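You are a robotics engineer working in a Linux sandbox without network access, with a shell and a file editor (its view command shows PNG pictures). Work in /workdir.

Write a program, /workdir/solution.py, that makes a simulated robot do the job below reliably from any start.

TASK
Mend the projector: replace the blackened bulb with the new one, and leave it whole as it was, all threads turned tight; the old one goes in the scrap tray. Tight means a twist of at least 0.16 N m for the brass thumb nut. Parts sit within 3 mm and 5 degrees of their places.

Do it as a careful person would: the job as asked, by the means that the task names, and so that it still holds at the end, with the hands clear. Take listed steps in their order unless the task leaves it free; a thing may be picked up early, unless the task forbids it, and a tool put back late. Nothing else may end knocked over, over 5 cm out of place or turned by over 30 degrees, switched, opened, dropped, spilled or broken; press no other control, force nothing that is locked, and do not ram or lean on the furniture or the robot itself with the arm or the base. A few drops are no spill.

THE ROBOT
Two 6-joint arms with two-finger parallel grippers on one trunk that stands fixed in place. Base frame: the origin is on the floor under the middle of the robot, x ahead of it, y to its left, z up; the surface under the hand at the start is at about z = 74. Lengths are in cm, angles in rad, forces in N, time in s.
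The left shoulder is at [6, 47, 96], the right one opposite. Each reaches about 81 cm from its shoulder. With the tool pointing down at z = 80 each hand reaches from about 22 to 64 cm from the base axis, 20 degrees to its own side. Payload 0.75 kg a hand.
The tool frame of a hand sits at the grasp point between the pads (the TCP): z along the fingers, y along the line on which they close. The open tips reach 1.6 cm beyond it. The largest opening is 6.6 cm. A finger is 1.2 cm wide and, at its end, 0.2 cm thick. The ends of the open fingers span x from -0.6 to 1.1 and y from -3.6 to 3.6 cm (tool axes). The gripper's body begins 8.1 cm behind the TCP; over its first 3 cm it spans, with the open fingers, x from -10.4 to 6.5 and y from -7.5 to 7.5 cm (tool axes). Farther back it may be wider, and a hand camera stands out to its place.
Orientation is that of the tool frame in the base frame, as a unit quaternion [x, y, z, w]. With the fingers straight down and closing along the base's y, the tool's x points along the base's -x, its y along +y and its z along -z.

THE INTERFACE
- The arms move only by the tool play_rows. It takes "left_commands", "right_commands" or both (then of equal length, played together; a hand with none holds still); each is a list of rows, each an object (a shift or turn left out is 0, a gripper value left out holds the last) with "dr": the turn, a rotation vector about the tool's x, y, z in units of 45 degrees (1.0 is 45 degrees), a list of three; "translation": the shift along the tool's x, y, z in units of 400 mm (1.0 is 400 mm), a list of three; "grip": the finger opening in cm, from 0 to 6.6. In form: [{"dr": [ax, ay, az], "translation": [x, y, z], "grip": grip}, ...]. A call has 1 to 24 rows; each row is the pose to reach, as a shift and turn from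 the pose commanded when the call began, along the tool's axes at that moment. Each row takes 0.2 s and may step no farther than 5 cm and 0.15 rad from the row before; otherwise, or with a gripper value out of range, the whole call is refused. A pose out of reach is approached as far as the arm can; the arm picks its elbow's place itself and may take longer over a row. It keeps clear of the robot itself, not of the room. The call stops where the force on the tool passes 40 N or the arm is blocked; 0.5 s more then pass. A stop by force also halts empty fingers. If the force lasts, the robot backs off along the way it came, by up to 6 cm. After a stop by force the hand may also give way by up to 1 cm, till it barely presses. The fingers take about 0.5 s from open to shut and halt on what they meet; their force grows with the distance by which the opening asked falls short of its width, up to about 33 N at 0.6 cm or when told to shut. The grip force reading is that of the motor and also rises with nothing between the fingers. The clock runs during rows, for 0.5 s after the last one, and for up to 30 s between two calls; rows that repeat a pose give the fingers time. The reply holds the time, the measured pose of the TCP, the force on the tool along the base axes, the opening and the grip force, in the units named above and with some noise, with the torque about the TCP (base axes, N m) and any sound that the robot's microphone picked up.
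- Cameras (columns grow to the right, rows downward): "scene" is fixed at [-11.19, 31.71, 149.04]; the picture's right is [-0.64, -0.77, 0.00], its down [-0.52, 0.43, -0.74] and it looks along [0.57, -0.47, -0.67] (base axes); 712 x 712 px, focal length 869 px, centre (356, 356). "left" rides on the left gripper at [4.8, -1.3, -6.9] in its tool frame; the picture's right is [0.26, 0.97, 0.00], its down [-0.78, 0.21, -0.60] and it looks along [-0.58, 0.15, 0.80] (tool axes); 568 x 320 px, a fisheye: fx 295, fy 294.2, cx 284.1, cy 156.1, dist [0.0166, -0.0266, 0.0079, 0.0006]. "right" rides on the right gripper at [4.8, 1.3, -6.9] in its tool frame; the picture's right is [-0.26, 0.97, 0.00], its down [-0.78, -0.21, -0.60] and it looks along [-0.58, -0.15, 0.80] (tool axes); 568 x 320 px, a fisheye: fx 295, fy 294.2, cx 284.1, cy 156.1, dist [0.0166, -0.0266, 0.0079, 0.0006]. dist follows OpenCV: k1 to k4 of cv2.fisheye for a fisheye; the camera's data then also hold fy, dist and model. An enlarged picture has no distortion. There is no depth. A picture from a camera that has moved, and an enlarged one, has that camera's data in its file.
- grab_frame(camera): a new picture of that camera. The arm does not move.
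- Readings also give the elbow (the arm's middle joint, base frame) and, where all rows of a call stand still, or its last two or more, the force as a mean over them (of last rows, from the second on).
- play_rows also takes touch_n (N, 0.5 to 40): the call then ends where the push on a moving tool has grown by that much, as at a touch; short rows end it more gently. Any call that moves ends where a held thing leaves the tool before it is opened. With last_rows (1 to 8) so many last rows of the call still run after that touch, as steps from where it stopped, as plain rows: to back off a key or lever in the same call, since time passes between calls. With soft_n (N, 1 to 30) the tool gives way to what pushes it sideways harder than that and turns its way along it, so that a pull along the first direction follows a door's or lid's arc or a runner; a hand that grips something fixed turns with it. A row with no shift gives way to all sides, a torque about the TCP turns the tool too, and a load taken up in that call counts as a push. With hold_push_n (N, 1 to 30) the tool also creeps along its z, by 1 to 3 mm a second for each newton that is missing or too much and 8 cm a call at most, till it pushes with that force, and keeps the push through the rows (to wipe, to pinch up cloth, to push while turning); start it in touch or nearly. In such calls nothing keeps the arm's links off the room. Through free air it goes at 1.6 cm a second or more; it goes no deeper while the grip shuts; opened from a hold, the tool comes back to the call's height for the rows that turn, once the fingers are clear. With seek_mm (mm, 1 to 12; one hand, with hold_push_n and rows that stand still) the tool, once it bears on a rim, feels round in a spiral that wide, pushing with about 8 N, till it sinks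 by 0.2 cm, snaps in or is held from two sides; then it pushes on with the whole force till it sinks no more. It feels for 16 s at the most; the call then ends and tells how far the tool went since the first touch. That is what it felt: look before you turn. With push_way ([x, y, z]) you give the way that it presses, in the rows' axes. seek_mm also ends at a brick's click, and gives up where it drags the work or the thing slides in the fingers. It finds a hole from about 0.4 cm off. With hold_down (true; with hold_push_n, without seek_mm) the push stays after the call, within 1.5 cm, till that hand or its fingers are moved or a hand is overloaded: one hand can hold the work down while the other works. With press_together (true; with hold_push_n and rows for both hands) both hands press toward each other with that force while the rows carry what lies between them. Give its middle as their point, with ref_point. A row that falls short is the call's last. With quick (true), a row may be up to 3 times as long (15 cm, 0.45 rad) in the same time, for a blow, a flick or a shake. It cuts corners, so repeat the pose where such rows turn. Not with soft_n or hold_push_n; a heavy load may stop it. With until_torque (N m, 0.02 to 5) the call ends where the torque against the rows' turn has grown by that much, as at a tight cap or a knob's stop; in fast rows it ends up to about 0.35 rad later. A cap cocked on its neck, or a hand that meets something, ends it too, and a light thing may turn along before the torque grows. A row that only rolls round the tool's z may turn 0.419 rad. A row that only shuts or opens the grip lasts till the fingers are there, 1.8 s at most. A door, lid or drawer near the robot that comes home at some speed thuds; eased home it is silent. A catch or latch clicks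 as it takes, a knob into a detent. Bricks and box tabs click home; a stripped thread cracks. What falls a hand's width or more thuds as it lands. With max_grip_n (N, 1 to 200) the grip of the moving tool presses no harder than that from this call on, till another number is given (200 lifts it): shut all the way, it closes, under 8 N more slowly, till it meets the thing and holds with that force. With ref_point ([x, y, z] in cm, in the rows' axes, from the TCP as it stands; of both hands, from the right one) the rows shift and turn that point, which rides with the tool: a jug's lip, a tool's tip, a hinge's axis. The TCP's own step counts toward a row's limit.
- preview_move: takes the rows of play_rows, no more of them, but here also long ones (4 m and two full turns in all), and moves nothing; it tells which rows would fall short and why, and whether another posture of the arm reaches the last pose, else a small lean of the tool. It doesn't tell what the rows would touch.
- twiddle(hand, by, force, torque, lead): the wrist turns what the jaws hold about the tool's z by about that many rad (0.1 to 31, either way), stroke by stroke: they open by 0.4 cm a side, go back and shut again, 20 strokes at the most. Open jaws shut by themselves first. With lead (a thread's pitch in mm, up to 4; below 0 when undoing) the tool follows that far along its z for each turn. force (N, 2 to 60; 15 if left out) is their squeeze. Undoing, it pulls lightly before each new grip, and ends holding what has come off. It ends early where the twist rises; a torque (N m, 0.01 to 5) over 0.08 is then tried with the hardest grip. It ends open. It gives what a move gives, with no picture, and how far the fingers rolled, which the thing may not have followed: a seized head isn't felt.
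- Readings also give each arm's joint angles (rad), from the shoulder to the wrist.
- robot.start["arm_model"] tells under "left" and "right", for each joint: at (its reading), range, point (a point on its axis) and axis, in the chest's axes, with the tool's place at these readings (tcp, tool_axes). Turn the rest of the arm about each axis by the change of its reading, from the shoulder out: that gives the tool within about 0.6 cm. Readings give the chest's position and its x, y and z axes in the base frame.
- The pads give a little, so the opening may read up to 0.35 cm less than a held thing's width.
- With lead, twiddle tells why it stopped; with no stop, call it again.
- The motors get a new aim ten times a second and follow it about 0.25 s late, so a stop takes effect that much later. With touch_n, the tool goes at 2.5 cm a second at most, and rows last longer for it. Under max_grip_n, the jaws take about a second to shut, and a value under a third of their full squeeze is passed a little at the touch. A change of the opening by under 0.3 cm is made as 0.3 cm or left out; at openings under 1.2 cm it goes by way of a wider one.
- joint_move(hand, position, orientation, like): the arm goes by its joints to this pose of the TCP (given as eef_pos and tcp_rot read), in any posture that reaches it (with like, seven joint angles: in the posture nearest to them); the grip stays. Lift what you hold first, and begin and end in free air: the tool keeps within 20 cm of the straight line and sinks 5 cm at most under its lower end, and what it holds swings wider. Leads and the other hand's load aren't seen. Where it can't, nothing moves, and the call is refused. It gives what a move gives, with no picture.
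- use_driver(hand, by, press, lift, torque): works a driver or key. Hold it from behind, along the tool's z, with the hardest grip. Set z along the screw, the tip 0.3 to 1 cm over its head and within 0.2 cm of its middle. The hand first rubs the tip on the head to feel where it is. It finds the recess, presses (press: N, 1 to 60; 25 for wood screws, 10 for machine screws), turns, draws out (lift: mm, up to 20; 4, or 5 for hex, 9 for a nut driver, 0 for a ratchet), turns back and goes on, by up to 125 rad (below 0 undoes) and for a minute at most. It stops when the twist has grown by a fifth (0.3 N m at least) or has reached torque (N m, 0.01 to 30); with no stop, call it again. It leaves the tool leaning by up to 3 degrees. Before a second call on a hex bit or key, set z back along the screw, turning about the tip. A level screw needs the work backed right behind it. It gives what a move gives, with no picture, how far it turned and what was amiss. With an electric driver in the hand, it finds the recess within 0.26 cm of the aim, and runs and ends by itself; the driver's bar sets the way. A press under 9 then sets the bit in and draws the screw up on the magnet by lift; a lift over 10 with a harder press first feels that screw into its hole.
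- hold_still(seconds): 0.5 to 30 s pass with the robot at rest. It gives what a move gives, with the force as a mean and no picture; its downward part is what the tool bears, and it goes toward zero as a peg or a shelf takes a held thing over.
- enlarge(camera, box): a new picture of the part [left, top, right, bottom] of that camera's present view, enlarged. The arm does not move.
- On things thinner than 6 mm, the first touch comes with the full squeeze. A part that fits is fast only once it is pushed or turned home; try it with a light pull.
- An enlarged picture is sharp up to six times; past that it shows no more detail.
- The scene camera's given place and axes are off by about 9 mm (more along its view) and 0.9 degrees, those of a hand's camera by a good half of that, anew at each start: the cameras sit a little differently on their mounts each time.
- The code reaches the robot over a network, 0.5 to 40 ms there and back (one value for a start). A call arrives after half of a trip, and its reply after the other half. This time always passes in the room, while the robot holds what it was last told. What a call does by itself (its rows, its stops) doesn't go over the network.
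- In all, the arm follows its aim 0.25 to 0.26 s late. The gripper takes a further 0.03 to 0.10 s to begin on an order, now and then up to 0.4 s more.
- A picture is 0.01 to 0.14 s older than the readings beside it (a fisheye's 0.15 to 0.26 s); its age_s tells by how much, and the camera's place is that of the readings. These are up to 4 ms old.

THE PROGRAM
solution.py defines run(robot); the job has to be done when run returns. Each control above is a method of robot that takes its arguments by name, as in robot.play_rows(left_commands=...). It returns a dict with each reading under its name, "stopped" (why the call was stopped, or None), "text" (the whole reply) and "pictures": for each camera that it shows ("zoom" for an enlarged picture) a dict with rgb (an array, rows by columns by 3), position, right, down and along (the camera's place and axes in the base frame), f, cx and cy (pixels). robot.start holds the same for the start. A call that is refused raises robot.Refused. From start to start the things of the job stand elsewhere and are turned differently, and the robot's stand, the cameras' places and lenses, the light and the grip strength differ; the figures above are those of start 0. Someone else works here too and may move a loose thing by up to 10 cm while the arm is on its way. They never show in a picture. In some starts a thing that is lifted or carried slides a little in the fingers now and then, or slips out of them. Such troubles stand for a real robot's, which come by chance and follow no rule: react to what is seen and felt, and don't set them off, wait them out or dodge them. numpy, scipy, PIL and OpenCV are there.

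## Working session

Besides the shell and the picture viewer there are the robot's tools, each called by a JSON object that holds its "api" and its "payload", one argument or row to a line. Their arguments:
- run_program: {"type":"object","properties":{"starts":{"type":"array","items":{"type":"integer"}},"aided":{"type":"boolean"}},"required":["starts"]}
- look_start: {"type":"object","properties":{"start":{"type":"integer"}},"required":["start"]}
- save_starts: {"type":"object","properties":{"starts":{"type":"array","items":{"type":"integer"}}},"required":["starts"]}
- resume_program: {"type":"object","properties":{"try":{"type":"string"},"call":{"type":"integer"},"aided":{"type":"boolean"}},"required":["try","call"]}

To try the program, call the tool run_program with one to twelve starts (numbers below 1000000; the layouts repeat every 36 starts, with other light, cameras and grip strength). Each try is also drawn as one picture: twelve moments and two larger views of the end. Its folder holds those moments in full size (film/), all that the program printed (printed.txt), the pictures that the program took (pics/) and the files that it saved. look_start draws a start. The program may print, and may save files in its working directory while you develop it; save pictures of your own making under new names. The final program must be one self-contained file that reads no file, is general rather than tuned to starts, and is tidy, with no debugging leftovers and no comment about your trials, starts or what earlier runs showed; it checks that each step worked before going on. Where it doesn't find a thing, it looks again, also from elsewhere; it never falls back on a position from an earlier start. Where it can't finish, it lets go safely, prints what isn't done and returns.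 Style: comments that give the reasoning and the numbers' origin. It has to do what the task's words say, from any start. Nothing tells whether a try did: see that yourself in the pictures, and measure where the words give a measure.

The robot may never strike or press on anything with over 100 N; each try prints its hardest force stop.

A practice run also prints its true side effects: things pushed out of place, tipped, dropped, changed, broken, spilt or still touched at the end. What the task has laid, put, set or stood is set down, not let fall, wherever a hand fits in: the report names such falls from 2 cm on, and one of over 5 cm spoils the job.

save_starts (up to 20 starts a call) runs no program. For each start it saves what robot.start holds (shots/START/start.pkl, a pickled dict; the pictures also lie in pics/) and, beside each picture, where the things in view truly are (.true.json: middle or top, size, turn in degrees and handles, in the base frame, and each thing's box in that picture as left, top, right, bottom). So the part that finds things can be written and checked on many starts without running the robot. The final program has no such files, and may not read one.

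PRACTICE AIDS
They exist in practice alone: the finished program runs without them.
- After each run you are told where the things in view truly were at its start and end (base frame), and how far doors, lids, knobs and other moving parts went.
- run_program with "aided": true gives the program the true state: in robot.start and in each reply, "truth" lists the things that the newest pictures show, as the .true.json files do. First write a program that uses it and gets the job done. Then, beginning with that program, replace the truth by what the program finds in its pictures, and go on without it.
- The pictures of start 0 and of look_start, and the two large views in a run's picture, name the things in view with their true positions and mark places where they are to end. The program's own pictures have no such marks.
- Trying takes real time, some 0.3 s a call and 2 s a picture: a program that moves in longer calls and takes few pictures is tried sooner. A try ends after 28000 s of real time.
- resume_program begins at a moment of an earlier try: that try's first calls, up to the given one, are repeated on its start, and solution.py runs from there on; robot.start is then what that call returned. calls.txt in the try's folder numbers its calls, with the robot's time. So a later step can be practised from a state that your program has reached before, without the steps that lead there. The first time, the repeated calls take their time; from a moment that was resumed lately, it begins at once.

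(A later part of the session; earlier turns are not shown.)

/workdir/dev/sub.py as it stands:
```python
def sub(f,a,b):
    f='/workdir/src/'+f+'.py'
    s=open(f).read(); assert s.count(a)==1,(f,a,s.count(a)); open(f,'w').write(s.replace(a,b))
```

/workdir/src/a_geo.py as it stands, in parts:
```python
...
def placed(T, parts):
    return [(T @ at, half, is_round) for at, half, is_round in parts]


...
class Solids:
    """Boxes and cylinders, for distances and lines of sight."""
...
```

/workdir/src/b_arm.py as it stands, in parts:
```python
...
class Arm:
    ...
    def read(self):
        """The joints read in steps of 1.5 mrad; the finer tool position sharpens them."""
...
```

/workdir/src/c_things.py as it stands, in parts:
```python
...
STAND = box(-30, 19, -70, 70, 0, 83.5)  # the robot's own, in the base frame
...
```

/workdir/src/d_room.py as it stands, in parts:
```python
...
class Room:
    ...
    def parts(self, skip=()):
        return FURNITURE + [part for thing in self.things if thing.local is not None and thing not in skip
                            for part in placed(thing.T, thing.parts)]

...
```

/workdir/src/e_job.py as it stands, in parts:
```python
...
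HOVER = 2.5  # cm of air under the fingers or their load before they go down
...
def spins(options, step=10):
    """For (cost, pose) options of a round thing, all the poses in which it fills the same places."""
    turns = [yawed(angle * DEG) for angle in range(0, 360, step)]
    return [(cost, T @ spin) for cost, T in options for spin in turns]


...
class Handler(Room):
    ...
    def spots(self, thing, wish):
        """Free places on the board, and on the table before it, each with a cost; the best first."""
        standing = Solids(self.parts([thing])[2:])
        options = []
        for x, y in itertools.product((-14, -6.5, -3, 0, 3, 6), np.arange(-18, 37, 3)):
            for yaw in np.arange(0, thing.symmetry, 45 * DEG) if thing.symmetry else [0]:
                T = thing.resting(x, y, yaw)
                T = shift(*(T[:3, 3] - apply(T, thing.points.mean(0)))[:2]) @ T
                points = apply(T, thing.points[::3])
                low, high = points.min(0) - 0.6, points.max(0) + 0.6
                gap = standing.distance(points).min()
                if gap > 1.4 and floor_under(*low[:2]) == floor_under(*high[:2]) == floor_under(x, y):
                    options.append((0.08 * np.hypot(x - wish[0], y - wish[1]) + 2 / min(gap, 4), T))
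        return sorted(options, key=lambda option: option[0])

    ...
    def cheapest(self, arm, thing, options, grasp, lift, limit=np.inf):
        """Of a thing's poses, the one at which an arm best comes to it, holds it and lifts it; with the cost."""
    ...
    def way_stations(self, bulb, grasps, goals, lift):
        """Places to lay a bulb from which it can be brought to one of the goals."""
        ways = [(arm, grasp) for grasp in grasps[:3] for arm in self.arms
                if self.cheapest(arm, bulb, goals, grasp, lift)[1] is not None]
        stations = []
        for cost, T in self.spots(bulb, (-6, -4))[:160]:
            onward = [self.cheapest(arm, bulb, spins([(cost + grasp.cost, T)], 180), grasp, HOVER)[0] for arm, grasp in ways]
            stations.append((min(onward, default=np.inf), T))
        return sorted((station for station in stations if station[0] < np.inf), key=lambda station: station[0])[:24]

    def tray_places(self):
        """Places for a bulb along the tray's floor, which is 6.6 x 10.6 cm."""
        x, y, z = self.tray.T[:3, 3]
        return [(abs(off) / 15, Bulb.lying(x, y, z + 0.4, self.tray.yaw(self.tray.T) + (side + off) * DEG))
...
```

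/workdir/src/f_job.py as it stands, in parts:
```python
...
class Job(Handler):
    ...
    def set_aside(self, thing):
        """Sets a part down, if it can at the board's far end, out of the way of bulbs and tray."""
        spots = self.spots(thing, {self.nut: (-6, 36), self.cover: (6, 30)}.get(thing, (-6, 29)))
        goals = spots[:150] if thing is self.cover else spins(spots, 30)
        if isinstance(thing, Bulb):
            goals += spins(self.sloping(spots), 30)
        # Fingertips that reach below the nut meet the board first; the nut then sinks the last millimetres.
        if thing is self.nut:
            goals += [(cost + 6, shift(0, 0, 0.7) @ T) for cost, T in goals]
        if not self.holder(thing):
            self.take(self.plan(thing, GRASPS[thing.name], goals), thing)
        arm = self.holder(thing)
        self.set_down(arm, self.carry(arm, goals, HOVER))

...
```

```bash
cd /workdir; cat src/b_arm.py
```

```text
# ------------------------------------------------------------------ the arms

JOINTS = [0, 1, 3, 4, 5, 6]  # the third of the seven readings is a fixed joint
# Friction lets a joint rest this far (rad) either side of its aim; the shoulder's band lies
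# off centre because of gravity. These are first guesses, relearnt at every move in free air.
PLAY = np.array([0.002, 0.011, 0.007, 0.003, 0.004, 0.004])
DROOP = np.array([0.0, -0.008, 0.002, 0.002, -0.002, 0.0])
STIFFNESS = np.array([43, 265, 227, 10.4, 37, 10.4]) * 100  # N cm/rad: torque reading against lag
STRAIGHT_ELBOW = 0.62  # the elbow reads 0.2 when straight, and wanders unless it is bent by some 24 degrees
STRAIGHT_WRIST = 0.3
WRIST = np.array([0, 0, -20.0])  # where the last three axes meet, in the tool frame
# The fingers' inner faces recede, so they grip with their tips, which span x from -0.07 to 0.93.
PAD = np.array([0.43, 0, 1.5])
RAISE = -np.eye(6)[1]  # the joints' way that raises the shoulder
OPEN = 6.6


def finger_edges(width):
    """The outline of both fingers in the tool frame, triangulated from pictures at several openings."""
    parts = []
    for s in (-1, 1):
        y = width / 2 - 0.009
        near, far = (0.928, s * y, 1.6), (-0.071, s * y, 1.59)
        parts += [line(near, far, 0.1, EZ, LIGHT, 0.1),
                  line(far, (-1.637, s * (y + 0.436), -2.91), 0.22, -EX, LIGHT),
                  line((0.928, s * (y + 0.165), 1.6), (1.433, s * (y + 1.282), -0.9), 0.13, (1, s, 0.5), LIGHT, 0.1)]
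    return np.vstack(parts)


def finger_points():
    """Points on the +y finger, from cross-sections: z, the span in x, and that in y from the tip's inner edge."""
    sections = np.array([(1.6, -0.07, 0.93, 0, 0.2), (-0.9, -0.95, 1.45, 0.25, 1.3), (-2.6, -1.55, 2.2, 0.3, 2.2),
                         (-4.0, -2.1, 3.1, 0.4, 3.4), (-7.5, -3.0, 3.1, 0.4, 4.2)])
    points = []
    for z in (1.6, 1.1, 0.6, 0, -0.9, -1.8, -2.6, -4, -5.2, -6.4, -7.5):
        x0, x1, y0, y1 = (np.interp(-z, -sections[:, 0], column) for column in sections[:, 1:].T)
        points += [(x, y, z) for x in np.linspace(x0, x1, 3) for y in (y0, y1)]
    return np.array(points)


def finger_pair(width):
    finger = FINGER + (0, width / 2, 0)
    return np.vstack([finger, finger * (1, -1, 1)])


FINGER = finger_points()
# Balls round the rail, the motor and the bracket that stands out to -x.
BODY_BALL = 1.8
BODY = np.vstack([fill(part, 2.2) for part in (box(-2.2, 2.2, -5.4, 5.4, -9.1, -8.9), box(-2.2, 2.2, -1.5, 1.5, -15, -11.5),
                                               box(-9.4, -5, -1.2, 1.2, -12.9, -10.6))])


class Arm:
    """One arm, addressed by the true pose of its tool in the world frame.

    The joints' zeros are off by up to 6 degrees and the camera sits up to 1 cm off its given
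    place, so both are measured: the camera against its own fingers, the joints against the cover.
    """

    def __init__(self, link, side):
        self.link, self.side = link, side
        start = link.robot.start
        model = start["arm_model"][side]
        chest = np.array([0, 0, round(start["chest position"][2])])
        self.q0 = np.array(model["at"])[JOINTS]
        self.limits = np.array(model["range"])[JOINTS] + [0.1, -0.1]
        self.limits[2, 0], self.limits[4, 0] = STRAIGHT_ELBOW, STRAIGHT_WRIST
        self.points = np.array(model["point"])[JOINTS] + chest
        self.axes = unit(np.array(model["axis"])[JOINTS])
        self.tool0 = pose(nearest_rotation(np.array(model["tool_axes"]).T), np.array(model["tcp"]) + chest)
        # The tool's z is the last joint's axis; rounding in the model must not make a roll wobble.
        self.clockwise = np.sign(self.axes[5] @ self.tool0[:3, 2])  # the reading's way that tightens a nut
        self.axes[5], self.points[5] = self.tool0[:3, 2] * self.clockwise, self.tool0[:3, 3]
        self.lens = View(start["pictures"][side])
        self.mount = inv(self.tool0) @ self.lens.T  # the camera in the tool frame
        self.mount_prior = (self.mount, np.diag([0.01] * 3 + [0.6] * 3) ** 2)
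        self.mount_measured = False
        self.faults = np.zeros(9)  # six joint zeros, and the sag of shoulder, elbow and wrist
        self.base_prior = self.base = np.eye(4)  # the base frame in the world frame
        self.sightings = []
        self.read()
        self.aim = self.q.copy()  # the joints as last commanded
        self.band = np.stack([-PLAY, PLAY]) + DROOP  # aim minus reading at which a joint starts to move

    # Kinematics as the readings tell it.

    def chain(self, q):
        """The tool's pose, and the joints' axes and points, in the base frame."""
        M, axes, points = np.eye(4), [], []
        for axis, point, angle in zip(self.axes, self.points, q - self.q0):
            axes.append(M[:3, :3] @ axis)
            points.append(M[:3, :3] @ point + M[:3, 3])
            R = turn(axis * angle)
            M = M @ pose(R, point - R @ point)
        return M @ self.tool0, np.array(axes), np.array(points)

    def read(self):
        """The joints read in steps of 1.5 mrad; the finer tool position sharpens them."""
        r = self.link.reading
        q = np.array(r[self.side + "_joint angles"])[JOINTS]
        read = pose(Rotation.from_quat(r[self.side + "_tcp_rot"]).as_matrix(), r[self.side + "_eef_pos"])
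        T, axes, points = self.chain(q)
        w = np.array([1 / 0.001] * 3 + [1 / 0.012] * 3)
        J = np.vstack([axes.T, np.cross(axes, T[:3, 3] - points).T]) * w[:, None]
        self.q = q + np.linalg.solve(J.T @ J + np.eye(6) / 0.0006 ** 2, J.T @ (w * between(T, read)))
        self.width = r[self.side + "_gripper_width"]
        self.force = np.array(r[self.side + "_contact_force"])
        self.torque = np.array(r[self.side + "_wrist_torque"])

    # Kinematics as it truly is.

    def errors(self, q, faults=None):
        """True joint angles minus readings."""
        faults = self.faults if faults is None else faults
        # Gravity's moments on shoulder, elbow and wrist, as shares of those of a stretched arm.
        forearm = q[1] + q[2] - np.pi / 2
        hand = np.cos(forearm) * np.cos(q[4]) - np.sin(forearm) * np.sin(q[4]) * np.cos(q[3])
        wrist = np.cos(forearm) * np.cos(q[4]) * np.cos(q[3]) - np.sin(forearm) * np.sin(q[4])
        shoulder = 0.5 * (np.sin(q[1]) + np.cos(forearm)) + 0.1 * hand
        return faults[:6] + [0, faults[6] * shoulder, faults[7] * (np.cos(forearm) + 0.2 * hand), 0, faults[8] * wrist, 0]

    def true(self, q):
        return self.base @ self.chain(q + self.errors(q))[0]

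    @property
    def T(self):
        return self.true(self.q)

    @property
    def shoulder(self):
        return apply(self.base, self.points[1])

    def jacobian(self, q, point=(0, 0, 0)):
        """The turn of the tool and the shift of a point of it for each joint, in the world's axes."""
        T, axes, points = self.chain(q + self.errors(q))
        R = self.base[:3, :3]
        return np.vstack([R @ axes.T, R @ np.cross(axes, apply(T, point) - points).T])

    def solve(self, T, q):
        """The readings near q at which the tool truly is at T, or None."""
        q = q.copy()
        w = np.array([20.0] * 3 + [1.0] * 3)
        for _ in range(40):
            e = between(self.true(q), T) * w
            size = np.linalg.norm(e)
            if size < 2e-3:
                return q
            J = self.jacobian(q) * w[:, None]
            step = np.linalg.solve(J.T @ J + np.eye(6) * (0.01 + 0.3 * size), J.T @ e)
            q += step * min(1, 0.5 / (np.abs(step).max() + 1e-12))
            q[2] = max(q[2], 0.3)
        return None

    def reach(self, T, q):
        """The readings near q for T. At the end of its reach, the tool tips about its pads toward the shoulder."""
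        point = apply(T, PAD)
        for lean in np.arange(0, 6, 0.5) * DEG:
            found = self.solve(pose(tipped(heading(self.shoulder - point), lean), point) @ shift(*-point) @ T, q)
            if found is not None and self.slack(found) > -0.07:
                return found
        raise Trouble(f"the {self.side} arm cannot reach {np.round(T[:3, 3], 1)}")

    def posture(self, T):
        """The readings for T in closed form, with the elbow up and each joint clear of its limits, or None."""
        T = inv(self.base) @ T
        shoulder, elbow, wrist = self.points[1], self.points[2], self.points[4]
        upper, fore, reach = elbow - shoulder, wrist - elbow, apply(T, WRIST) - shoulder
        a, b, c = np.linalg.norm([upper, fore, reach], axis=1)
        if not 20 < c < a + b:
            return None
        bend = np.arccos((c * c - a * a - b * b) / (2 * a * b))
        rise = np.arcsin(reach[2] / c) + np.arctan2(b * np.sin(bend), a + b * np.cos(bend))
        ahead = unit((wrist - shoulder) * [1, 1, 0])
        q = self.q0 + [angle_about(self.axes[0], ahead, reach), np.arctan2(upper[2], upper @ ahead) - rise,
                       bend - angle_between(upper, fore), 0, 0, 0]
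        _, _, points = self.chain(q)
        q[4] = angle_between(points[4] - points[2], T[:3, 2])
        for joint, column in ((3, 2), (5, 0)):
            now, axes, _ = self.chain(q)
            q[joint] += angle_about(axes[joint], now[:3, column], T[:3, column])
        q = (q - self.errors(q) + np.pi) % (2 * np.pi) - np.pi
        return q if self.slack(q) > 0 else None

    def slack(self, q):
        """How far the joints are from their limits."""
        return min((q - self.limits[:, 0]).min(), (self.limits[:, 1] - q).min())

    def balls(self, q, width):
        """Centres and radii of balls that cover the arm and the hand, and the tool's pose."""
        T, _, points = self.chain(q + self.errors(q))
        T, points = self.base @ T, apply(self.base, points)
        hand = apply(T, np.vstack([finger_pair(width), BODY, self.mount[:3, 3] + (0.5, 0, -0.8), WRIST * 0.85]))
        links = np.vstack([np.linspace(points[1], points[2], 7), np.linspace(points[2], points[4], 9)])
        radii = np.r_[np.zeros(2 * len(FINGER)), np.full(len(BODY), BODY_BALL), 2.2, 3.8, np.full(len(links), 4.2)]
        return np.vstack([hand, links]), radii, T

    # Calibration.

    def measure_mount(self):
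        """Places the camera in the tool frame from the fingers' outlines at two openings."""
        pictures = []
        for opening in (3.5, OPEN):
            self.grip(opening)
            pictures.append((View(self.link.call("grab_frame", camera=self.side)["pictures"][self.side]), finger_edges(self.width)))
        # 1 cm on the mount is 30 pixels at the fingertips, so each fit starts from a coarse search at one depth.
        axis, sigma, fits = np.arange(-1.44, 1.45, 0.08), np.array([0.6 * DEG] * 3 + [0.8] * 3), []
        for depth in np.arange(-1.8, 1.81, 0.2):
            moves = np.array(list(itertools.product(axis, axis, [depth]))) @ self.mount[:3, :3].T
            score = sum(contrast(view, edges[::2], self.mount, -moves, 0.09) for view, edges in pictures)
            fits.append(fit_pose(lambda _: [(view, edges, lambda X: X) for view, edges in pictures],
                                 shift(*moves[score.argmax()]) @ self.mount, sigma, (6, 4, 2.5, 2), 0.7))
        fit = max(fits, key=lambda fit: fit.good)
        if fit.share < 0.75:
            return False
        information = np.linalg.inv(fit.cov + np.diag([0.15 * DEG] * 3 + [0.01] * 3) ** 2)
        self.mount, self.mount_measured = fit.T, True
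        self.mount_prior = (fit.T, np.linalg.inv(information + np.diag(sigma ** -2)))
        return True

    def learn(self, camera):
        """Refits the arm's faults and its place in the world to the camera poses fitted so far."""
        if not self.sightings:
            self.base_prior = self.base = shift(*(camera.T - self.T @ self.mount)[:2, 3]) @ self.base
        base = self.base_prior
        # Backlash, which the model leaves out, moves the camera by about 0.2 degrees and 0.8 mm.
        cov = camera.cov + np.diag([0.2 * DEG] * 3 + [0.08] * 3) ** 2
        self.sightings.append((self.q.copy(), camera, np.linalg.cholesky(np.linalg.inv(cov)).T))
        mount0, mount_cov = self.mount_prior
        mount_root = np.linalg.cholesky(np.linalg.inv(mount_cov)).T
        spread = np.r_[np.array([1.5, 2, 2, 4, 3, 4]) * DEG, 0.02, 0.02, 0.01, np.array([0.4, 0.4, 4]) * DEG, 3, 3, 0.7]

        def unpack(x):
            return x[:9], pose(turn(x[9:12]), x[12:15]) @ base, nudge(mount0, x[15:])

        def misses(x):
            faults, frame, mount = unpack(x)
            r = [root @ (between(fit.T, frame @ self.chain(q + self.errors(q, faults))[0] @ mount) - fit.mean)
                 for q, fit, root in self.sightings]
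            return np.concatenate(r + [x[:15] / spread, mount_root @ x[15:]])

        D = self.base @ inv(base)
        x = np.r_[self.faults, rotvec(D[:3, :3]), D[:3, 3], between(mount0, self.mount)]
        scale = np.r_[spread, [0.01] * 3, [0.3] * 3]
        for loss in ("linear", "soft_l1"):
            x = least_squares(misses, x, loss=loss, f_scale=2.0, x_scale=scale, max_nfev=5).x
        self.faults, self.base, self.mount = unpack(x)

    # Pictures.

    def look(self):
        """A picture with the camera's true pose, the fingers masked."""
        view = View(self.link.call("grab_frame", camera=self.side)["pictures"][self.side])
        view.T, view.mask = self.T @ self.mount, self.finger_mask()
        return view

    def finger_mask(self):
        mask = np.zeros(self.lens.mask.shape, np.uint8)
        for s in (-1, 1):
            uv = self.lens.project((FINGER[FINGER[:, 2] > -6.5] + (0, self.width / 2, 0)) * (1, s, 1), self.mount)
            # A fisheye bends straight edges, so the finger is drawn slice by slice.
            for first in range(0, len(uv) - 6, 6):
                cv2.fillConvexPoly(mask, cv2.convexHull(np.clip(uv[first:first + 12], -3000, 3000).astype(np.int32)), 1)
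        return cv2.dilate(mask, np.ones((7, 7), np.uint8)) > 0

    # Motion.

    def play(self, aims):
        """Sends joint aims as rows, adding rows where a step would pass the limits of 5 cm and
        0.15 rad (0.419 for a plain roll)."""
        steps, last = [], self.aim
        for aim in aims:
            d = between(self.chain(last)[0], self.chain(aim)[0])
            most = 0.4 if np.abs(aim - last)[:5].max() < 1e-9 else 0.14
            n = int(max(np.linalg.norm(d[:3]) / most, abs(aim[5] - last[5]) / most, np.linalg.norm(d[3:]) / 4.6)) + 1
            steps += [last + (aim - last) * (i + 1) / n for i in range(n)]
            last = aim
        # The joints take half a second to come to rest, and a picture is a quarter of a second old.
        steps += [last] * 2
        for batch in np.array_split(np.array(steps), (len(steps) + 23) // 24):
            origin = inv(self.chain(self.aim)[0])
            rows = [{"translation": (D[:3, 3] / 40).tolist(), "dr": (rotvec(D[:3, :3]) / (np.pi / 4)).tolist()}
                    for D in (origin @ self.chain(aim)[0] for aim in batch)]
            self.send(rows)
            self.aim = batch[-1].copy()

    def send(self, rows, **options):
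        stopped = self.link.call("play_rows", **{self.side + "_commands": rows}, **options)["stopped"]
        if stopped:
            # After a stop the robot takes its measured pose as the new aim.
            self.aim = self.q.copy()
            raise Trouble(stopped.split(";")[0])

    def aims(self, postures):
        """Aims that lead the postures by each joint's friction band, and the way each joint moves last."""
        middle, half = self.band.mean(0), 0.5 * (self.band[1] - self.band[0])
        # A joint left at the edge of its band creeps on, so those that are to rest are eased off.
        lead = np.clip(self.aim - self.q, middle - 0.5 * half, middle + 0.5 * half)
        way, last, aims = np.zeros(6), self.q.copy(), []
        for q in postures:
            moves = np.abs(q - last) > 0.0006
            way, last = np.where(moves, np.sign(q - last), way), np.where(moves, q, last)
            lead = np.where(way == 0, lead, middle + way * half)
            aims.append(q + lead)
        return np.array(aims), way

    def follow(self, postures, free=True):
        """Drives the readings through the postures. In free air, the lead that is left at the end
        tells where the band really lies."""
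        aims, way = self.aims(postures)
        self.play(aims)
        if free:
            for j in np.flatnonzero(way):
                lag, edge, s = self.aim[j] - self.q[j], int(way[j] > 0), way[j]
                self.band[1 - edge, j] = lag - s * np.clip(s * (lag - self.band[1 - edge, j]), 0.8 * PLAY[j], 3 * PLAY[j])
                self.band[edge, j] = lag
            # A band far off its usual place means that the aim is not where it is thought to be.
            off = self.band.mean(0) - DROOP
            off -= np.clip(off, -0.012, 0.012)
            self.band, self.aim = self.band - off, self.aim - off

    def rows(self, corners):
        """Postures along straight pieces in joint space, easing in and out, at most 3 cm and
        0.13 rad apart. Gives them and the way gone at each, in cm."""
        dense = np.vstack([np.linspace(a, b, 8, endpoint=False) for a, b in zip(corners, corners[1:])] + [corners[-1]])
        poses = [self.chain(q)[0] for q in dense]
        steps = np.array([between(A, B) for A, B in zip(poses, poses[1:])])
        sizes = np.maximum.reduce([np.linalg.norm(steps[:, 3:], axis=1), np.linalg.norm(steps[:, :3], axis=1) * 3 / 0.13,
                                   np.abs(np.diff(dense, axis=0)).max(1) * 3 / 0.16])
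        marks = np.r_[0, np.cumsum(sizes + 1e-6)]
        count = np.arange(int(marks[-1] / 3) + 6)
        speeds = np.minimum(np.minimum(count + 1, 0.6 * (len(count) - count)), 3.5)
        gone = np.cumsum(speeds) / speeds.sum() * marks[-1]
        return np.column_stack([np.interp(gone, marks, column) for column in dense.T]), gone

    def move(self, T, speed=5.0, free=True):
        """Goes along a straight line to T, easing in and out, at about speed cm/s."""
        q, T0 = self.q, self.T
        d = between(T0, T)
        n = int(max(np.linalg.norm(d[3:]) / (0.2 * speed), np.linalg.norm(d[:3]) / 0.06)) + 1
        n += 2 * (n > 1)
        postures = []
        for t in np.arange(1, n + 1) / n:
            q = self.reach(nudge(T0, d * (0.4 * t + 0.6 * t * t * (3 - 2 * t))), q)
            postures.append(q)
        self.follow(postures, free)

    def settle(self, T, point=PAD, across=0.05, tries=5):
        """Brings a point of the tool to its place at T in small steps. The big joints stick and
        slip by about 3 mrad, so the wrist takes up what is left, at the cost of a slight tilt."""
        scale = np.array([0.7 * DEG] * 3 + [across, across, 0.15])
        for _ in range(tries):
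            e = np.r_[between(self.T, T)[:3], apply(T, point) - apply(self.T, point)] / scale
            if max(np.linalg.norm(e[:3]), np.hypot(*e[3:5]), abs(e[5])) < 1:
                return
            J, options = self.jacobian(self.q, point) / scale[:, None], []
            for moving in itertools.product((0, 1), repeat=3):
                A = J * (moving + (1, 1, 1))
                step = np.linalg.solve(A.T @ A + np.eye(6) / 0.03 ** 2, A.T @ e)
                options.append((np.sum((J @ step - e) ** 2) + 0.2 * sum(moving), step))
            step = min(options, key=lambda option: option[0])[1]
            self.follow([self.q + 0.5 * step, self.q + step])

    def advance(self, T, step=0.3):
        """Goes straight to T in short steps, and stops at a touch. Gives how far it stayed short."""
        start = self.T
        d = between(start, T)
        length, way = np.linalg.norm(d[3:]), unit(d[3:])
        # Friction shifts the force reading by several newtons, but stays the same on the way down.
        unloaded = max(self.force[2], 1.5)
        for t in np.r_[np.linspace(0, 1, int(length / step) + 2)[1:], 1]:
            self.move(nudge(start, d * t), 5 * step, False)
            short = (T[:3, 3] - self.T[:3, 3]) @ way
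            if self.force[2] > unloaded + 4.5 or short > (1 - t) * length + 0.9 or short < 0.12:
                break
        return short

    def ease(self):
        """Puts each aim in the middle of its band. At the band's edge a joint yields to the least push."""
        self.play([self.q + self.band.mean(0)])

    def push(self, force, point=PAD):
        """Makes a point of the tool push upward with about that force (N; below 0 downward). Each joint's
        aim leads by its share of the load, so that the soft arm does not push sideways as well."""
        lead = self.jacobian(self.q, point)[5] * force / STIFFNESS
        half = 0.5 * (self.band[1] - self.band[0])
        aim = self.q + self.band.mean(0) + lead + np.clip(lead, -half, half)
        self.play([self.aim + (aim - self.aim) * t for t in (0.33, 0.67, 1)])

    def roll(self, reading):
        """Turns only the last joint, to the given reading, easing in and out so that the soft wrist does not swing."""
        start = self.aim[5]
        t = np.linspace(0, 1, int(abs(reading - start) / 0.27) + 3)[1:]
        self.play([np.r_[self.aim[:5], angle] for angle in start + (reading - start) * t * t * (3 - 2 * t)])

    def spin(self, reading, point, place):
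        """Turns the last joint to the given reading while a point of the tool, which lies off that joint's axis,
        is kept at a place near by: sideways by the wrist, in height by urging the shoulder within its band."""
        q, rise, postures = self.q.copy(), 0.7 * (place - apply(self.T, point))[2], []
        for angle in np.linspace(q[5], reading, int(abs(reading - q[5]) / 0.135) + 2)[1:]:
            q = np.r_[q[:5], angle]
            q[3:5] += np.linalg.solve(self.jacobian(q, point)[3:5, 3:5], (place - apply(self.true(q), point))[:2])
            postures.append(q)
        aims, _ = self.aims(postures)
        aims[:, :3] = self.aim[:3]
        aims[:, 1] = np.clip(self.aim[1] + rise / self.jacobian(q, point)[5, 1], *(q[1] + self.band[:, 1]))
        self.play(aims)

    def grip(self, width, force=None):
        """Sets the opening, or shuts with at most force N. Gives the opening reached."""
        options = {} if force is None else {"max_grip_n": float(force)}
        self.send([{"grip": float(width)}] * 2, **options)
        return self.width


class Link:
    """Passes calls to the robot, keeps the arms' readings fresh and collects what is heard."""

    def __init__(self, robot):
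        self.robot, self.reading, self.arms, self.heard = robot, robot.start, [], ""

    def call(self, name, **arguments):
        try:
            reply = getattr(self.robot, name)(**arguments)
        except self.robot.Refused as refusal:
            raise Trouble(f"{name} was refused: {refusal}")
        self.heard += "".join(text for text in reply["text"].splitlines() if text.startswith("heard"))
        if "left_joint angles" in reply:
            self.reading = reply
            for arm in self.arms:
                arm.read()
        return reply
```

```bash
cd /workdir; cat src/c_things.py; cat dev/k.py; cat src/mk.py
```

```text
# ------------------------------------------------------------------ the things

TABLE, BOARD = 74.0, 75.0  # heights of the table and of the lap board on it
BOARD_SPAN = (-9.5, 9.5, -22.6, 39.4)
SOCKET = shift(0, 4.3, 0)  # in the projector's frame, whose origin is the stud's foot, on the lamp plate
THREAD = 0.612  # cm that the nut rises till it is off: six turns at a pitch of 1 mm, and a little for slip
HARD = 26  # N: a grip that holds against about 22 N along the pads
FURNITURE = [box(-40, 60, -70, 90, 60, TABLE), box(*BOARD_SPAN, TABLE, BOARD),
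             box(-2.5, 2.5, -12.2, -7.2, BOARD, 76.8)]  # the last is the wooden block
# The leaflet, 26.5 cm high, stands anywhere behind this plane, which leans back by 20 degrees as it does.
LEAFLET = placed(pose(turn(EY * 20 * DEG), (0, 0, TABLE)), [box(0, 40, -60, 60, -1, 28.5)])
STAND = box(-30, 19, -70, 70, 0, 83.5)  # the robot's own, in the base frame


def floor_under(x, y):
    x0, x1, y0, y1 = BOARD_SPAN
    return BOARD if x0 < x < x1 and y0 < y < y1 else TABLE


def louvre_edges():
    """Six slots of 4 x 0.3 cm, 0.8 apart. Their short ends count double, as they alone tell x."""
    parts = []
    for y, s in itertools.product(2.4 + 0.8 * np.arange(6), (-1, 1)):
        parts.append(line((-2, y + 0.15 * s, 0), (2, y + 0.15 * s, 0), 0.45, s * EY, LIGHT))
        parts += [line((2 * s, y - 0.15, 0), (2 * s, y + 0.15, 0), 0.3, s * EX, LIGHT, 0.1)] * 2
    return np.vstack(parts)


COVER_TOP = np.vstack([louvre_edges(), box_outline(-2.9, 2.9, -2, 7.6, 0, 0, EZ, ANY, 0.45), circle(0.43, 0, LIGHT)])


def projector_edges(eye):
    over = apply(inv(SOCKET), eye)
    socket = np.vstack([cylinder_outline(1.75, 0, 0.5, over, -LIGHT), circle(0.8, 1.5, LIGHT, 0.25)])
    return np.vstack([box_outline(-4.8, 4.8, -3, 22.7, -5, -0.6, eye, WARM, 0.9, bevel=0.6, trim=0.8),
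                      box_outline(-2.5, 2.5, -1.6, 7.05, -0.6, 0, eye, ANY, 0.6), moved(SOCKET, socket),
                      flanks(0.3, 3, 10, eye, ANY, 0.5)])


def nut_edges(eye):
    return cylinder_outline(1.27, 0, 1.5, eye, -YELLOW, 0.2)


def glass_edges(eye):
    top = circle(2.15, 0, ANY)
    return np.vstack([cylinder_outline(2.15, -8.6, 0, eye, -GREEN), top[facing(top, eye)], circle(0.68, 0, ANY, 0.25)])


def bulb_edges(eye, is_new):
    """Brass base and collar, glass and oval tip. The new bulb is greyer than wood and board and has
    a mirror for a tip; the old one is dark all over."""
    centre, radii = EZ * 2.35, np.array([1.235, 1.235, 1.45])
    far = (eye - centre) / radii  # the eye, as if the tip were a ball of radius 1
    sight, dip = unit(far), 1 / np.linalg.norm(far)  # seen from near, a ball's outline lies toward the eye
    u = unit(np.cross(sight, EZ + 1e-3))
    a = np.linspace(0, 2 * np.pi, 24, endpoint=False)[:, None]
    out = np.cos(a) * u + np.sin(a) * np.cross(sight, u)
    dome = samples(centre + radii * (out * np.sqrt(1 - dip ** 2) + dip * sight), radii * np.cross(sight, out), out, ANY if is_new else LIGHT)
    seams = np.vstack([circle(1.08, -1.95, -YELLOW, 0.3, 10)] + [circle(1.24, 2.35, ANY, 0.2, 10)] * is_new)
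    return np.vstack([flanks(0.72, -3.8, -2.5, eye, -YELLOW, 0.2), rim(0.72, -3.78, -1, eye, -YELLOW, 0.25),
                      flanks(1.08, -2.5, -1.95, eye, -YELLOW, 0.15), seams[facing(seams, eye)], dome[dome[:, 2] > centre[2]],
                      flanks(1.24, -1.6, 2.3, eye, WARM if is_new else LIGHT, 0.3)])


def tray_edges(eye):
    return box_outline(-3.75, 3.75, -5.75, 5.75, 0, 2.2, eye, -RED, 0.5, trim=0.9)


class Thing:
    """A rigid thing. It stands by itself, sits on the projector or is held by an arm (its parent)."""

    def __init__(self, name, parts, edges, gap, foot=0.0, symmetry=0, seat=None, lift=0.0, squeeze=0):
        self.name, self.parts, self.edges = name, parts, edges
        self.gap = gap  # about half the width of its finest marks
        self.foot = foot  # how far its origin lies above what it stands on
        self.symmetry = symmetry  # the turn after which it looks the same again; 0 if round
        self.seat, self.lift = seat, lift  # its pose on the projector, and how far it must rise to come free
        self.squeeze = squeeze  # N
        # The spread of its pose at rest; what is left of an arm's faults makes it seem tilted and raised.
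        self.spread = np.array([0.4 * DEG, 0.4 * DEG, 5 * DEG, 0.5, 0.5, 0.15])
        self.points = np.vstack([fill(part, 1.0) for part in parts])
        self.parent, self.local, self.grasp = None, None, None
        self.lost = True  # it has to be searched for

    @property
    def T(self):
        return self.local if self.parent is None else self.parent.T @ self.local

    def set(self, T, parent=None):
        self.parent, self.local, self.lost = parent, T if parent is None else inv(parent.T) @ T, False

    def mislay(self):
        """It is not where it was thought to be, and will be searched for from there."""
        self.parent, self.local, self.lost = None, self.T, True

    def resting(self, x, y, yaw):
        return yawed(yaw, (x, y, floor_under(x, y) + self.foot))

    def yaw(self, T):
        return heading(T[:3, 0])


class Bulb(Thing):
    """7.6 x 2.5 cm, with the origin in its middle and z toward the tip. It rests lying."""

    def __init__(self, name):
        parts = [cylinder(0.75, -3.8, -2.4), cylinder(1.1, -2.4, -1.85), cylinder(1.25, -1.85, 2.6), cylinder(0.75, 2.6, 3.55)]
        super().__init__(name, parts, lambda eye: bulb_edges(eye, "new" in name), gap=0.3, foot=1.25, symmetry=2 * np.pi,
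                         seat=SOCKET @ shift(0, 0, 4.1), lift=3.0, squeeze=20)

    @staticmethod
    def lying(x, y, floor, yaw, rise=0.0):
        """With the tip toward yaw and raised by the angle rise, just touching the floor."""
        height = max(radius * np.cos(rise) - z * np.sin(rise) for radius, z in ((0.75, -3.8), (1.25, -1.85), (1.25, 2.55)))
        return pose(turn(EZ * yaw) @ turn(EY * (np.pi / 2 - rise)), (x, y, floor + height))

    def resting(self, x, y, yaw):
        # With its middle just beyond the board's long edge, it slopes from that edge down to the table.
        outward, beyond = np.sign(x) * np.cos(yaw), abs(x) - BOARD_SPAN[1]
        slope = np.arcsin((BOARD - TABLE) / (2.5 + beyond / abs(outward))) if 0.2 < beyond < 3 * abs(outward) else 0
        return self.lying(x, y, floor_under(x - 0.2 * np.sign(x), y), yaw, -np.sign(outward) * slope)

    def yaw(self, T):
        return heading(T[:3, 2])


def make_things():
    body = [box(-4.8, 4.8, -3, 22.7, -5, -1.2), box(-4.3, 4.3, -2.5, 22.2, -1.2, -0.6),  # the base, rounded on top
            box(-2.5, 2.5, -1.6, 7.05, -0.6, 0), cylinder(0.3, 0, 10.2),  # lamp plate and stud
            *placed(SOCKET, [cylinder(1.75, 0, 0.5), cylinder(1.25, 0.5, 1.5)]),
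            box(-3.2, 3.2, 9.8, 18, -0.6, 8), box(-6.5, 6.5, 13.3, 14.7, 2, 8.2), box(-2.4, 2.4, 18, 22.7, 2, 7)]  # the optics
    projector = Thing("projector", body, projector_edges, gap=0.4, foot=5.0, symmetry=2 * np.pi)
    # The cover's origin is its hole, the glass's the middle of its top, the nut's and the tray's that of their feet.
    cover = Thing("cover", [box(-2.9, 2.9, -2, 7.6, -9.8, 0)], lambda eye: COVER_TOP, gap=0.15, foot=9.8, symmetry=2 * np.pi,
                  seat=shift(0, 0, 9.2), lift=11.8, squeeze=25)
    nut = Thing("nut", [cylinder(1.3, 0, 1.5)], nut_edges, gap=0.3, seat=cover.seat, lift=3.0, squeeze=HARD)
    glass = Thing("heat glass", [cylinder(2.15, -8.6, 0)], glass_edges, gap=0.4, foot=8.6,
                  seat=SOCKET @ shift(0, 0, 8.6), lift=9.2, squeeze=14)
    walls = [box(-3.75, 3.75, s * 5.5 - 0.25, s * 5.5 + 0.25, 0, 2.2) for s in (-1, 1)]
    walls += [box(s * 3.5 - 0.25, s * 3.5 + 0.25, -5.75, 5.75, 0, 2.2) for s in (-1, 1)]
    tray = Thing("tray", walls + [box(-3.75, 3.75, -5.75, 5.75, 0, 0.4)], tray_edges, gap=0.45, symmetry=np.pi)
    return projector, tray, cover, nut, glass, Bulb("old bulb"), Bulb("new bulb")
# kinematic dry run of the whole job: perfect arms and eyes
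exec(open('/workdir/dev/p4.py').read().split("if __name__")[0])
NOTE=[]
def _follow(s,postures,free=True): s.q=np.array(postures[-1]).copy(); s.aim=s.q.copy()
Arm.follow=_follow; Arm.play=lambda s,aims:None; Arm.ease=lambda s:None; Arm.settle=lambda s,T,*a,**k:s.move(T)
def _grip(s,w,force=None): s.width=w; return w
Arm.grip=_grip
def _adv(s,T,step=0.3):
    s.move(T); return 0
Arm.advance=_adv
Room.look=lambda s,arm,opening=None:(opening and s.load(arm) is None and arm.grip(opening)) or True
Room.sight=lambda s,*a:True; Room.sight_load=lambda s,*a:True; Room.search=lambda s,v,t,c:(setattr(t,'lost',False) or True); Room.in_seat=lambda *a:False
def _pinch(s,arm,th,g,sq): arm.width=g.width; th.grasp=g; NOTE.append(f'{th.name[:3]}:{arm.side[0].upper()}')
Handler.pinch=_pinch
def _sd(s,arm,goal):
    th=s.load(arm); arm.move(goal@inv(th.local)); th.set(s.levelled(th,th.T)); s.let_go(arm,th.grasp,EZ); arm.grip(OPEN); NOTE.append(f'>({th.T[0,3]:.0f},{th.T[1,3]:.0f})')
Handler.set_down=_sd
def _ins(s,arm,goal,leeway,proof=None):
    th=s.load(arm); arm.move(s.projector.T@goal@inv(th.local)); th.set(s.projector.T@th.seat,s.projector)
Handler.insert=_ins
def _push(s,f,point=PAD):
    s.link.heard+='pop' if f>0 else 'snap' if JOBS[0].new.parent is JOBS[0].projector else ''
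Arm.push=_push
_hd=Job.hold_down
def hd(s,arm):
    Arm.advance=lambda a,T,step=0.3:(a.move(shift(0,0,1.5)@T),1)[1]
    try: _hd(s,arm)
    finally: Arm.advance=_adv
Job.hold_down=hd
def uns(s):
    arm=s.come_to_nut(-1); s.grip_nut(arm,9); arm.q[5]=np.random.uniform(-2.8,2.8); s.lift(arm,s.nut)
Job.unscrew=uns
def tig(s):
    arm=s.come_to_nut(1); s.tight=True; s.let_go(arm,GRASPS['nut'][0])
Job.tighten=tig
JOBS=[None]
def one(a):
    s,seed=a; rng=np.random.default_rng(seed*100+s); np.random.seed(seed*100+s); NOTE.clear(); t=time.time()
    job,o=world(s,flip=FLIP.get(s,0),d=rng.normal(0,0.7,2)*(seed>0)); JOBS[0]=job; job.surveyed=True
    if MOVE:
        th=[job.new,job.tray][seed%2]
        for _ in range(200):
            d=rng.uniform(3,10); ang=rng.uniform(0,6.28); T=th.resting(th.T[0,3]+d*np.cos(ang),th.T[1,3]+d*np.sin(ang),th.yaw(th.T)+rng.uniform(-.4,.4))
            P=apply(T,th.points)
            if Solids(job.parts([th])[2:]).distance(P).min()>0.3 and all(floor_under(*p[:2])==BOARD for p in P[::5]): th.set(T); job.leaflet_x=max(job.leaflet_x,T[0,3]+3.5); break
    n=0
    for _ in range(30):
        steps=job.to_do()
        if not steps or n>3: break
        try: steps[0][1]()
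        except Trouble as e: NOTE.append(f'[{steps[0][0][:14]}: {e}]'); n+=1; job.recover()
    out=' '.join(NOTE).replace(' >','>')
    return f'{s}/{seed} {"FAIL " if steps else ""}{time.time()-t:.0f}s '+out
FLIP={}; MOVE='move' in sys.argv
from multiprocessing import Pool
args=[a for a in sys.argv[1:] if a!='move']
seeds=[int(x) for x in args[0].split(',')]; starts=[int(x) for x in args[1:]] or range(36)
with Pool(2) as p:
    for line in p.imap(one,[(s,k) for k in seeds for s in starts]): print(line,flush=True)
import sys,base64,re
# mk.py [extra files] [state=PATH] [UNTIL=n] [ATTEMPTS=n] [final]
args=sys.argv[1:]
files=[f'/workdir/src/{f}.py' for f in ('a_geo','b_arm','c_things','d_room','e_job','f_job')+(() if 'final' in args else ('z_dev',))]+[a for a in args if a.endswith('.py')]
s=''.join(open(f).read() for f in files)
for a in args:
    if a.startswith('state='):
        n=int(re.search(r'_(\d+)\.state',a).group(1)); s+=f"\nBLOB={base64.b64encode(open(a[6:],'rb').read())!r}\nNCALL={n}\n"
    elif '=' in a: s+=a+'\n'
compile(s,'solution.py','exec'); open('/workdir/solution.py','w').write(s)
```

```bash
cd /workdir; cp -r src src_027; cat > /tmp/e1.py <<'EOF'
exec(open('dev/sub.py').read())
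sub('e_job','''        standing = Solids(self.parts([thing])[2:])
        options = []
        for x, y in itertools.product((-14, -6.5, -3, 0, 3, 6), np.arange(-18, 37, 3)):''','''        standing = Solids(self.parts([thing])[2:] + placed(self.arms[0].base, [STAND]))
        options = []
        for x, y in itertools.product((-14, -12.5, -6.5, -4.7, -3, 0, 3, 6), np.arange(-18, 37, 3)):''')
sub('e_job','''        stations = []
        for cost, T in self.spots(bulb, (-6, -4))[:160]:
            onward = [self.cheapest(arm, bulb, spins([(cost + grasp.cost, T)], 180), grasp, HOVER)[0] for arm, grasp in ways]
            stations.append((min(onward, default=np.inf), T))
        return sorted((station for station in stations if station[0] < np.inf), key=lambda station: station[0])[:24]
''','''        stations = []
        for tried, (cost, T) in enumerate(self.spots(bulb, (-6, -4))):
            onward = min((self.cheapest(arm, bulb, spins([(cost + grasp.cost, T)], 180), grasp, HOVER)[0] for arm, grasp in ways),
                         default=np.inf)
            stations += [(onward, T)] * (onward < np.inf)
            if tried > 200 and len(stations) >= 24:
                break
        return sorted(stations, key=lambda station: station[0])[:24]
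''')
EOF
python3 /tmp/e1.py; cat dev/p4.py | head -60
```

```text
exec(open('/workdir/dev/v.py').read())
def world(s,flip=0,d=(0,0)):
    room=Job(FakeRobot(s)); T=truths(s); o=np.array(T['brass thumb nut']['centre'])*[1,1,0]
    for a in room.arms: a.base=shift(*-o)@shift(*d); a.q=a.posture(room.rest_pose(a)); a.aim=a.q.copy()
    t=T['scrap tray']; c=t['centre']-o; room.tray.set(room.tray.resting(c[0],c[1],t['yaw']*DEG+(0 if t['size'][0]<t['size'][1] else np.pi/2)))
    t=T['new bulb']; c=t['centre']-o; room.new.set(room.new.resting(c[0],c[1],(t['yaw']+90+180*flip)*DEG)); room.leaflet_x=max(11.5,c[0]+3.5)
    return room,o
if __name__=='__main__':
  for s in map(int,sys.argv[1:]):
    self,o=world(s); out=f'{s} {o[:2].round()}'
    self.nut.set(self.nut.resting(-6,36,0)); self.cover.set(self.cover.resting(4,30,0)); self.glass.set(self.glass.resting(-6,30,0))
    for arm in self.arms:
        home, solids, options = heading(arm.shoulder - self.projector.T[:3, 3]), self.obstacles(), []
        for x, lean, swing, yaw in itertools.product((-1.5, 1.5), (28,35, 43, 50, 57,65), range(-60,61,15), range(0, 360, 30)):
            T = pose(tipped(home + swing * DEG, lean * DEG) @ tool_down(yaw * DEG), apply(self.projector.T, (x, -0.75, 0))) @ shift(*-PAD)
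            T = shift(0, 0, self.projector.T[2, 3] + 0.6 - apply(T, finger_pair(0))[:, 2].min()) @ T
            room = np.hypot(*(apply(T, BODY) - self.old.T[:3, 3])[:, :2].T).min()
            if room > 7: options.append((round(float(self.strain(arm, T, 0, solids, 14) + 25 / room),1), x,lean,swing,yaw,round(float(room),1)))
        options.sort(); out+=f' | {arm.side} n={sum(o[0]<99 for o in options)} {options[:2]}'
    print(out,flush=True)
```

```bash
cd /workdir; cat > /tmp/e1.py <<'EOF'
exec(open('dev/sub.py').read())
sub('e_job','stations += [(onward, T)] * (onward < np.inf)','stations += [(onward, T)] if onward < np.inf else []')
sub('f_job','spots[:150] if','spots[:200] if')
EOF
python3 /tmp/e1.py; python3 src/mk.py; cat dev/v.py | head -20; OMP_NUM_THREADS=1 timeout 560 python3 dev/k.py 1,2,3 8 26 19
```

```text
import sys,pickle,json,glob,time,numpy as np,cv2
from PIL import Image
for _f in ('a_geo','b_arm','c_things','d_room','e_job','f_job'):
    try: exec(compile(open(f'/workdir/src/{_f}.py').read(),_f,'exec'))
    except FileNotFoundError: pass
np.set_printoptions(precision=2,suppress=True,linewidth=200)
def shots(run,only=None):
    L=pickle.load(open(f'/workdir/runs/{run}/log.pkl','rb'))
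    fs=[f for f in sorted(glob.glob(f'/workdir/runs/{run}/pics/*.png'),key=lambda f:int(f.split('/')[-1].split('_')[0])) if '/000_' not in f]
    cs=[(i+1,n,kw,d) for i,(n,kw,d) in enumerate(L) if d['pictures']]
    out={}
    for f,(i,n,kw,d) in zip(fs[-len(cs):],cs):
        k=int(f.split('/')[-1].split('_')[0])
        if only and k not in only: continue
        p=dict(list(d['pictures'].values())[0]); p['rgb']=np.array(Image.open(f).convert('RGB'))
        v=View(p); v.raw=p["rgb"]; v.cam=kw['camera']; v.call=i; v.est=d['est']; v.truth=d.get('truth'); v.kind=n; v.extra=d.get('extra')
        if v.cam!='scene':
            e=d['est'][v.cam]; v.T=e['T']@e['mount']
            if n=='grab_frame':
                a=Arm.__new__(Arm); a.lens=v; a.width=e['width']; a.mount=e['mount']; v.mask=a.finger_mask()
8/1 FAIL 8s nut:L>(-7,36) cov:L>(3,36) hea:L>(-7,30) old:L [lay the old bu: the left arm cannot bring the old bulb to its place] [lay the old bu: the left arm cannot bring the old bulb to its place] [lay the old bu: the left arm cannot bring the old bulb to its place] [lay the old bu: the left arm cannot bring the old bulb to its place]
26/1 FAIL 31s nut:L>(-7,36) cov:L>(3,36) hea:L>(-7,30) old:L>(-12,36) old:L>(-7,-9) old:R>(-0,-18) [stand the new : neither hand can get at the new bulb] [stand the new : neither hand can get at the new bulb] [stand the new : neither hand can get at the new bulb] [stand the new : neither hand can get at the new bulb]
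19/1 FAIL 18s nut:L>(-7,36) cov:L>(3,30) hea:L>(-7,30) old:L>(-0,-18) [stand the new : neither hand can get at the new bulb] [stand the new : neither hand can get at the new bulb] [stand the new : neither hand can get at the new bulb] [stand the new : neither hand can get at the new bulb]
8/2 30s nut:L>(-7,36) cov:L>(1,31) hea:L>(-7,30) old:L>(-12,36) old:L>(-14,-6) old:R>(5,-18) new:R>(-7,-9) new:R new:L hea:L cov:L nut:L
26/2 FAIL 31s nut:L>(-7,36) cov:L>(1,31) hea:L>(-7,30) old:L>(-12,36) old:L>(-7,-9) old:R>(-0,-18) [stand the new : neither hand can get at the new bulb] [stand the new : neither hand can get at the new bulb] [stand the new : neither hand can get at the new bulb] [stand the new : neither hand can get at the new bulb]
19/2 FAIL 19s nut:L>(-7,36) cov:L>(3,30) hea:L>(-7,30) old:L>(-0,-18) [stand the new : neither hand can get at the new bulb] [stand the new : neither hand can get at the new bulb] [stand the new : neither hand can get at the new bulb] [stand the new : neither hand can get at the new bulb]
8/3 FAIL 26s nut:L>(-7,36) cov:L>(3,36) hea:L>(-7,30) old:L>(-12,36) [lay the old bu: neither hand can get at the old bulb] [lay the old bu: neither hand can get at the old bulb] [lay the old bu: neither hand can get at the old bulb] [lay the old bu: neither hand can get at the old bulb]
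26/3 FAIL 30s nut:L>(-7,36) cov:L>(3,36) hea:L>(-7,30) old:L>(-12,36) old:L>(-7,-9) old:R>(-0,-18) [stand the new : neither hand can get at the new bulb] [stand the new : neither hand can get at the new bulb] [stand the new : neither hand can get at the new bulb] [stand the new : neither hand can get at the new bulb]
19/3 12s nut:L>(-7,36) cov:L>(5,35) hea:L>(-13,30) old:L>(-0,-18) new:L new:L hea:L cov:L nut:L
```

```bash
cd /workdir; ls shots | wc -l; ls shots | sort -n | tr '\n' ' '; sed -n 20,60p dev/v.py; ls runs/022_start91; head -c 1500 runs/022_start91/printed.txt
```

```text
36
0 1 2 3 4 5 6 7 8 9 10 11 12 13 14 15 16 17 18 19 20 21 22 23 24 25 26 27 28 29 30 31 32 33 34 35                 a=Arm.__new__(Arm); a.lens=v; a.width=e['width']; a.mount=e['mount']; v.mask=a.finger_mask()
        out[k]=v
    return out
def bright(v,g=0.6): return (255*(v.raw/255.)**g).astype(np.uint8)
def draw(im,v,P,col=(0,255,255),s=1,r=1,T=None):
    for u in v.project(P,T):
        if np.all(np.abs(u)<5000): cv2.circle(im,tuple(int(x) for x in (u+.5)*s*16-8),int(r*16),col,-1,cv2.LINE_AA,4)
def sheet(ims,cols,name='a',q=88):
    h=max(i.shape[0] for i in ims); w=max(i.shape[1] for i in ims); rows=(len(ims)+cols-1)//cols
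    S=np.zeros((rows*h,cols*w,3),np.uint8)
    for k,i in enumerate(ims): S[k//cols*h:k//cols*h+i.shape[0],k%cols*w:k%cols*w+i.shape[1]]=i
    Image.fromarray(S).save(f'/workdir/pics/{name}.jpg',quality=q)
def label(im,t): cv2.putText(im,str(t),(3,13),0,0.45,(0,255,0),1,cv2.LINE_AA); return im
class FakeRobot:
    class Refused(Exception): pass
    def __init__(s,n): s.start=pickle.load(open(f'/workdir/shots/{n}/start.pkl','rb'))
def truths(s):
    T={}
    for c in ['scene','left','right']:
        for t in json.load(open(f'/workdir/shots/{s}/pics/000_{c}.true.json'))['things']:
            if 'centre' in t: T[t['name']]=t
    return T
calls.txt
film.png
log.pkl
printed.txt
s0_0.state
s10_464.state
s11_536.state
s12_594.state
s13_641.state
s14_834.state
s1_51.state
s2_60.state
s3_194.state
s4_210.state
s5_249.state
s6_282.state
s7_317.state
s8_344.state
s9_438.state
solution.py
trace.txt
Could not stand the new bulb in the socket: neither hand can get at the new bulb
Could not stand the new bulb in the socket: the new bulb is not where it was
Could not turn the nut tight: the nut is not where it was
The projector is mended.
```

{"api": "save_starts", "payload": {
  "starts": [44,80,116,152,62,98,134,170,55,91,127,163]
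}}

```text
shots/44: start.pkl, pics/000_scene.true.json, pics/000_right.true.json, pics/000_left.true.json
shots/80: start.pkl, pics/000_scene.true.json, pics/000_right.true.json, pics/000_left.true.json
shots/116: start.pkl, pics/000_scene.true.json, pics/000_right.true.json, pics/000_left.true.json
shots/152: start.pkl, pics/000_scene.true.json, pics/000_right.true.json, pics/000_left.true.json
shots/62: start.pkl, pics/000_scene.true.json, pics/000_right.true.json, pics/000_left.true.json
shots/98: start.pkl, pics/000_scene.true.json, pics/000_right.true.json, pics/000_left.true.json
shots/134: start.pkl, pics/000_scene.true.json, pics/000_right.true.json, pics/000_left.true.json
shots/170: start.pkl, pics/000_scene.true.json, pics/000_right.true.json, pics/000_left.true.json
shots/55: start.pkl, pics/000_scene.true.json, pics/000_right.true.json, pics/000_left.true.json
shots/91: start.pkl, pics/000_scene.true.json, pics/000_right.true.json, pics/000_left.true.json
shots/127: start.pkl, pics/000_scene.true.json, pics/000_right.true.json, pics/000_left.true.json
shots/163: start.pkl, pics/000_scene.true.json, pics/000_right.true.json, pics/000_left.true.json
```

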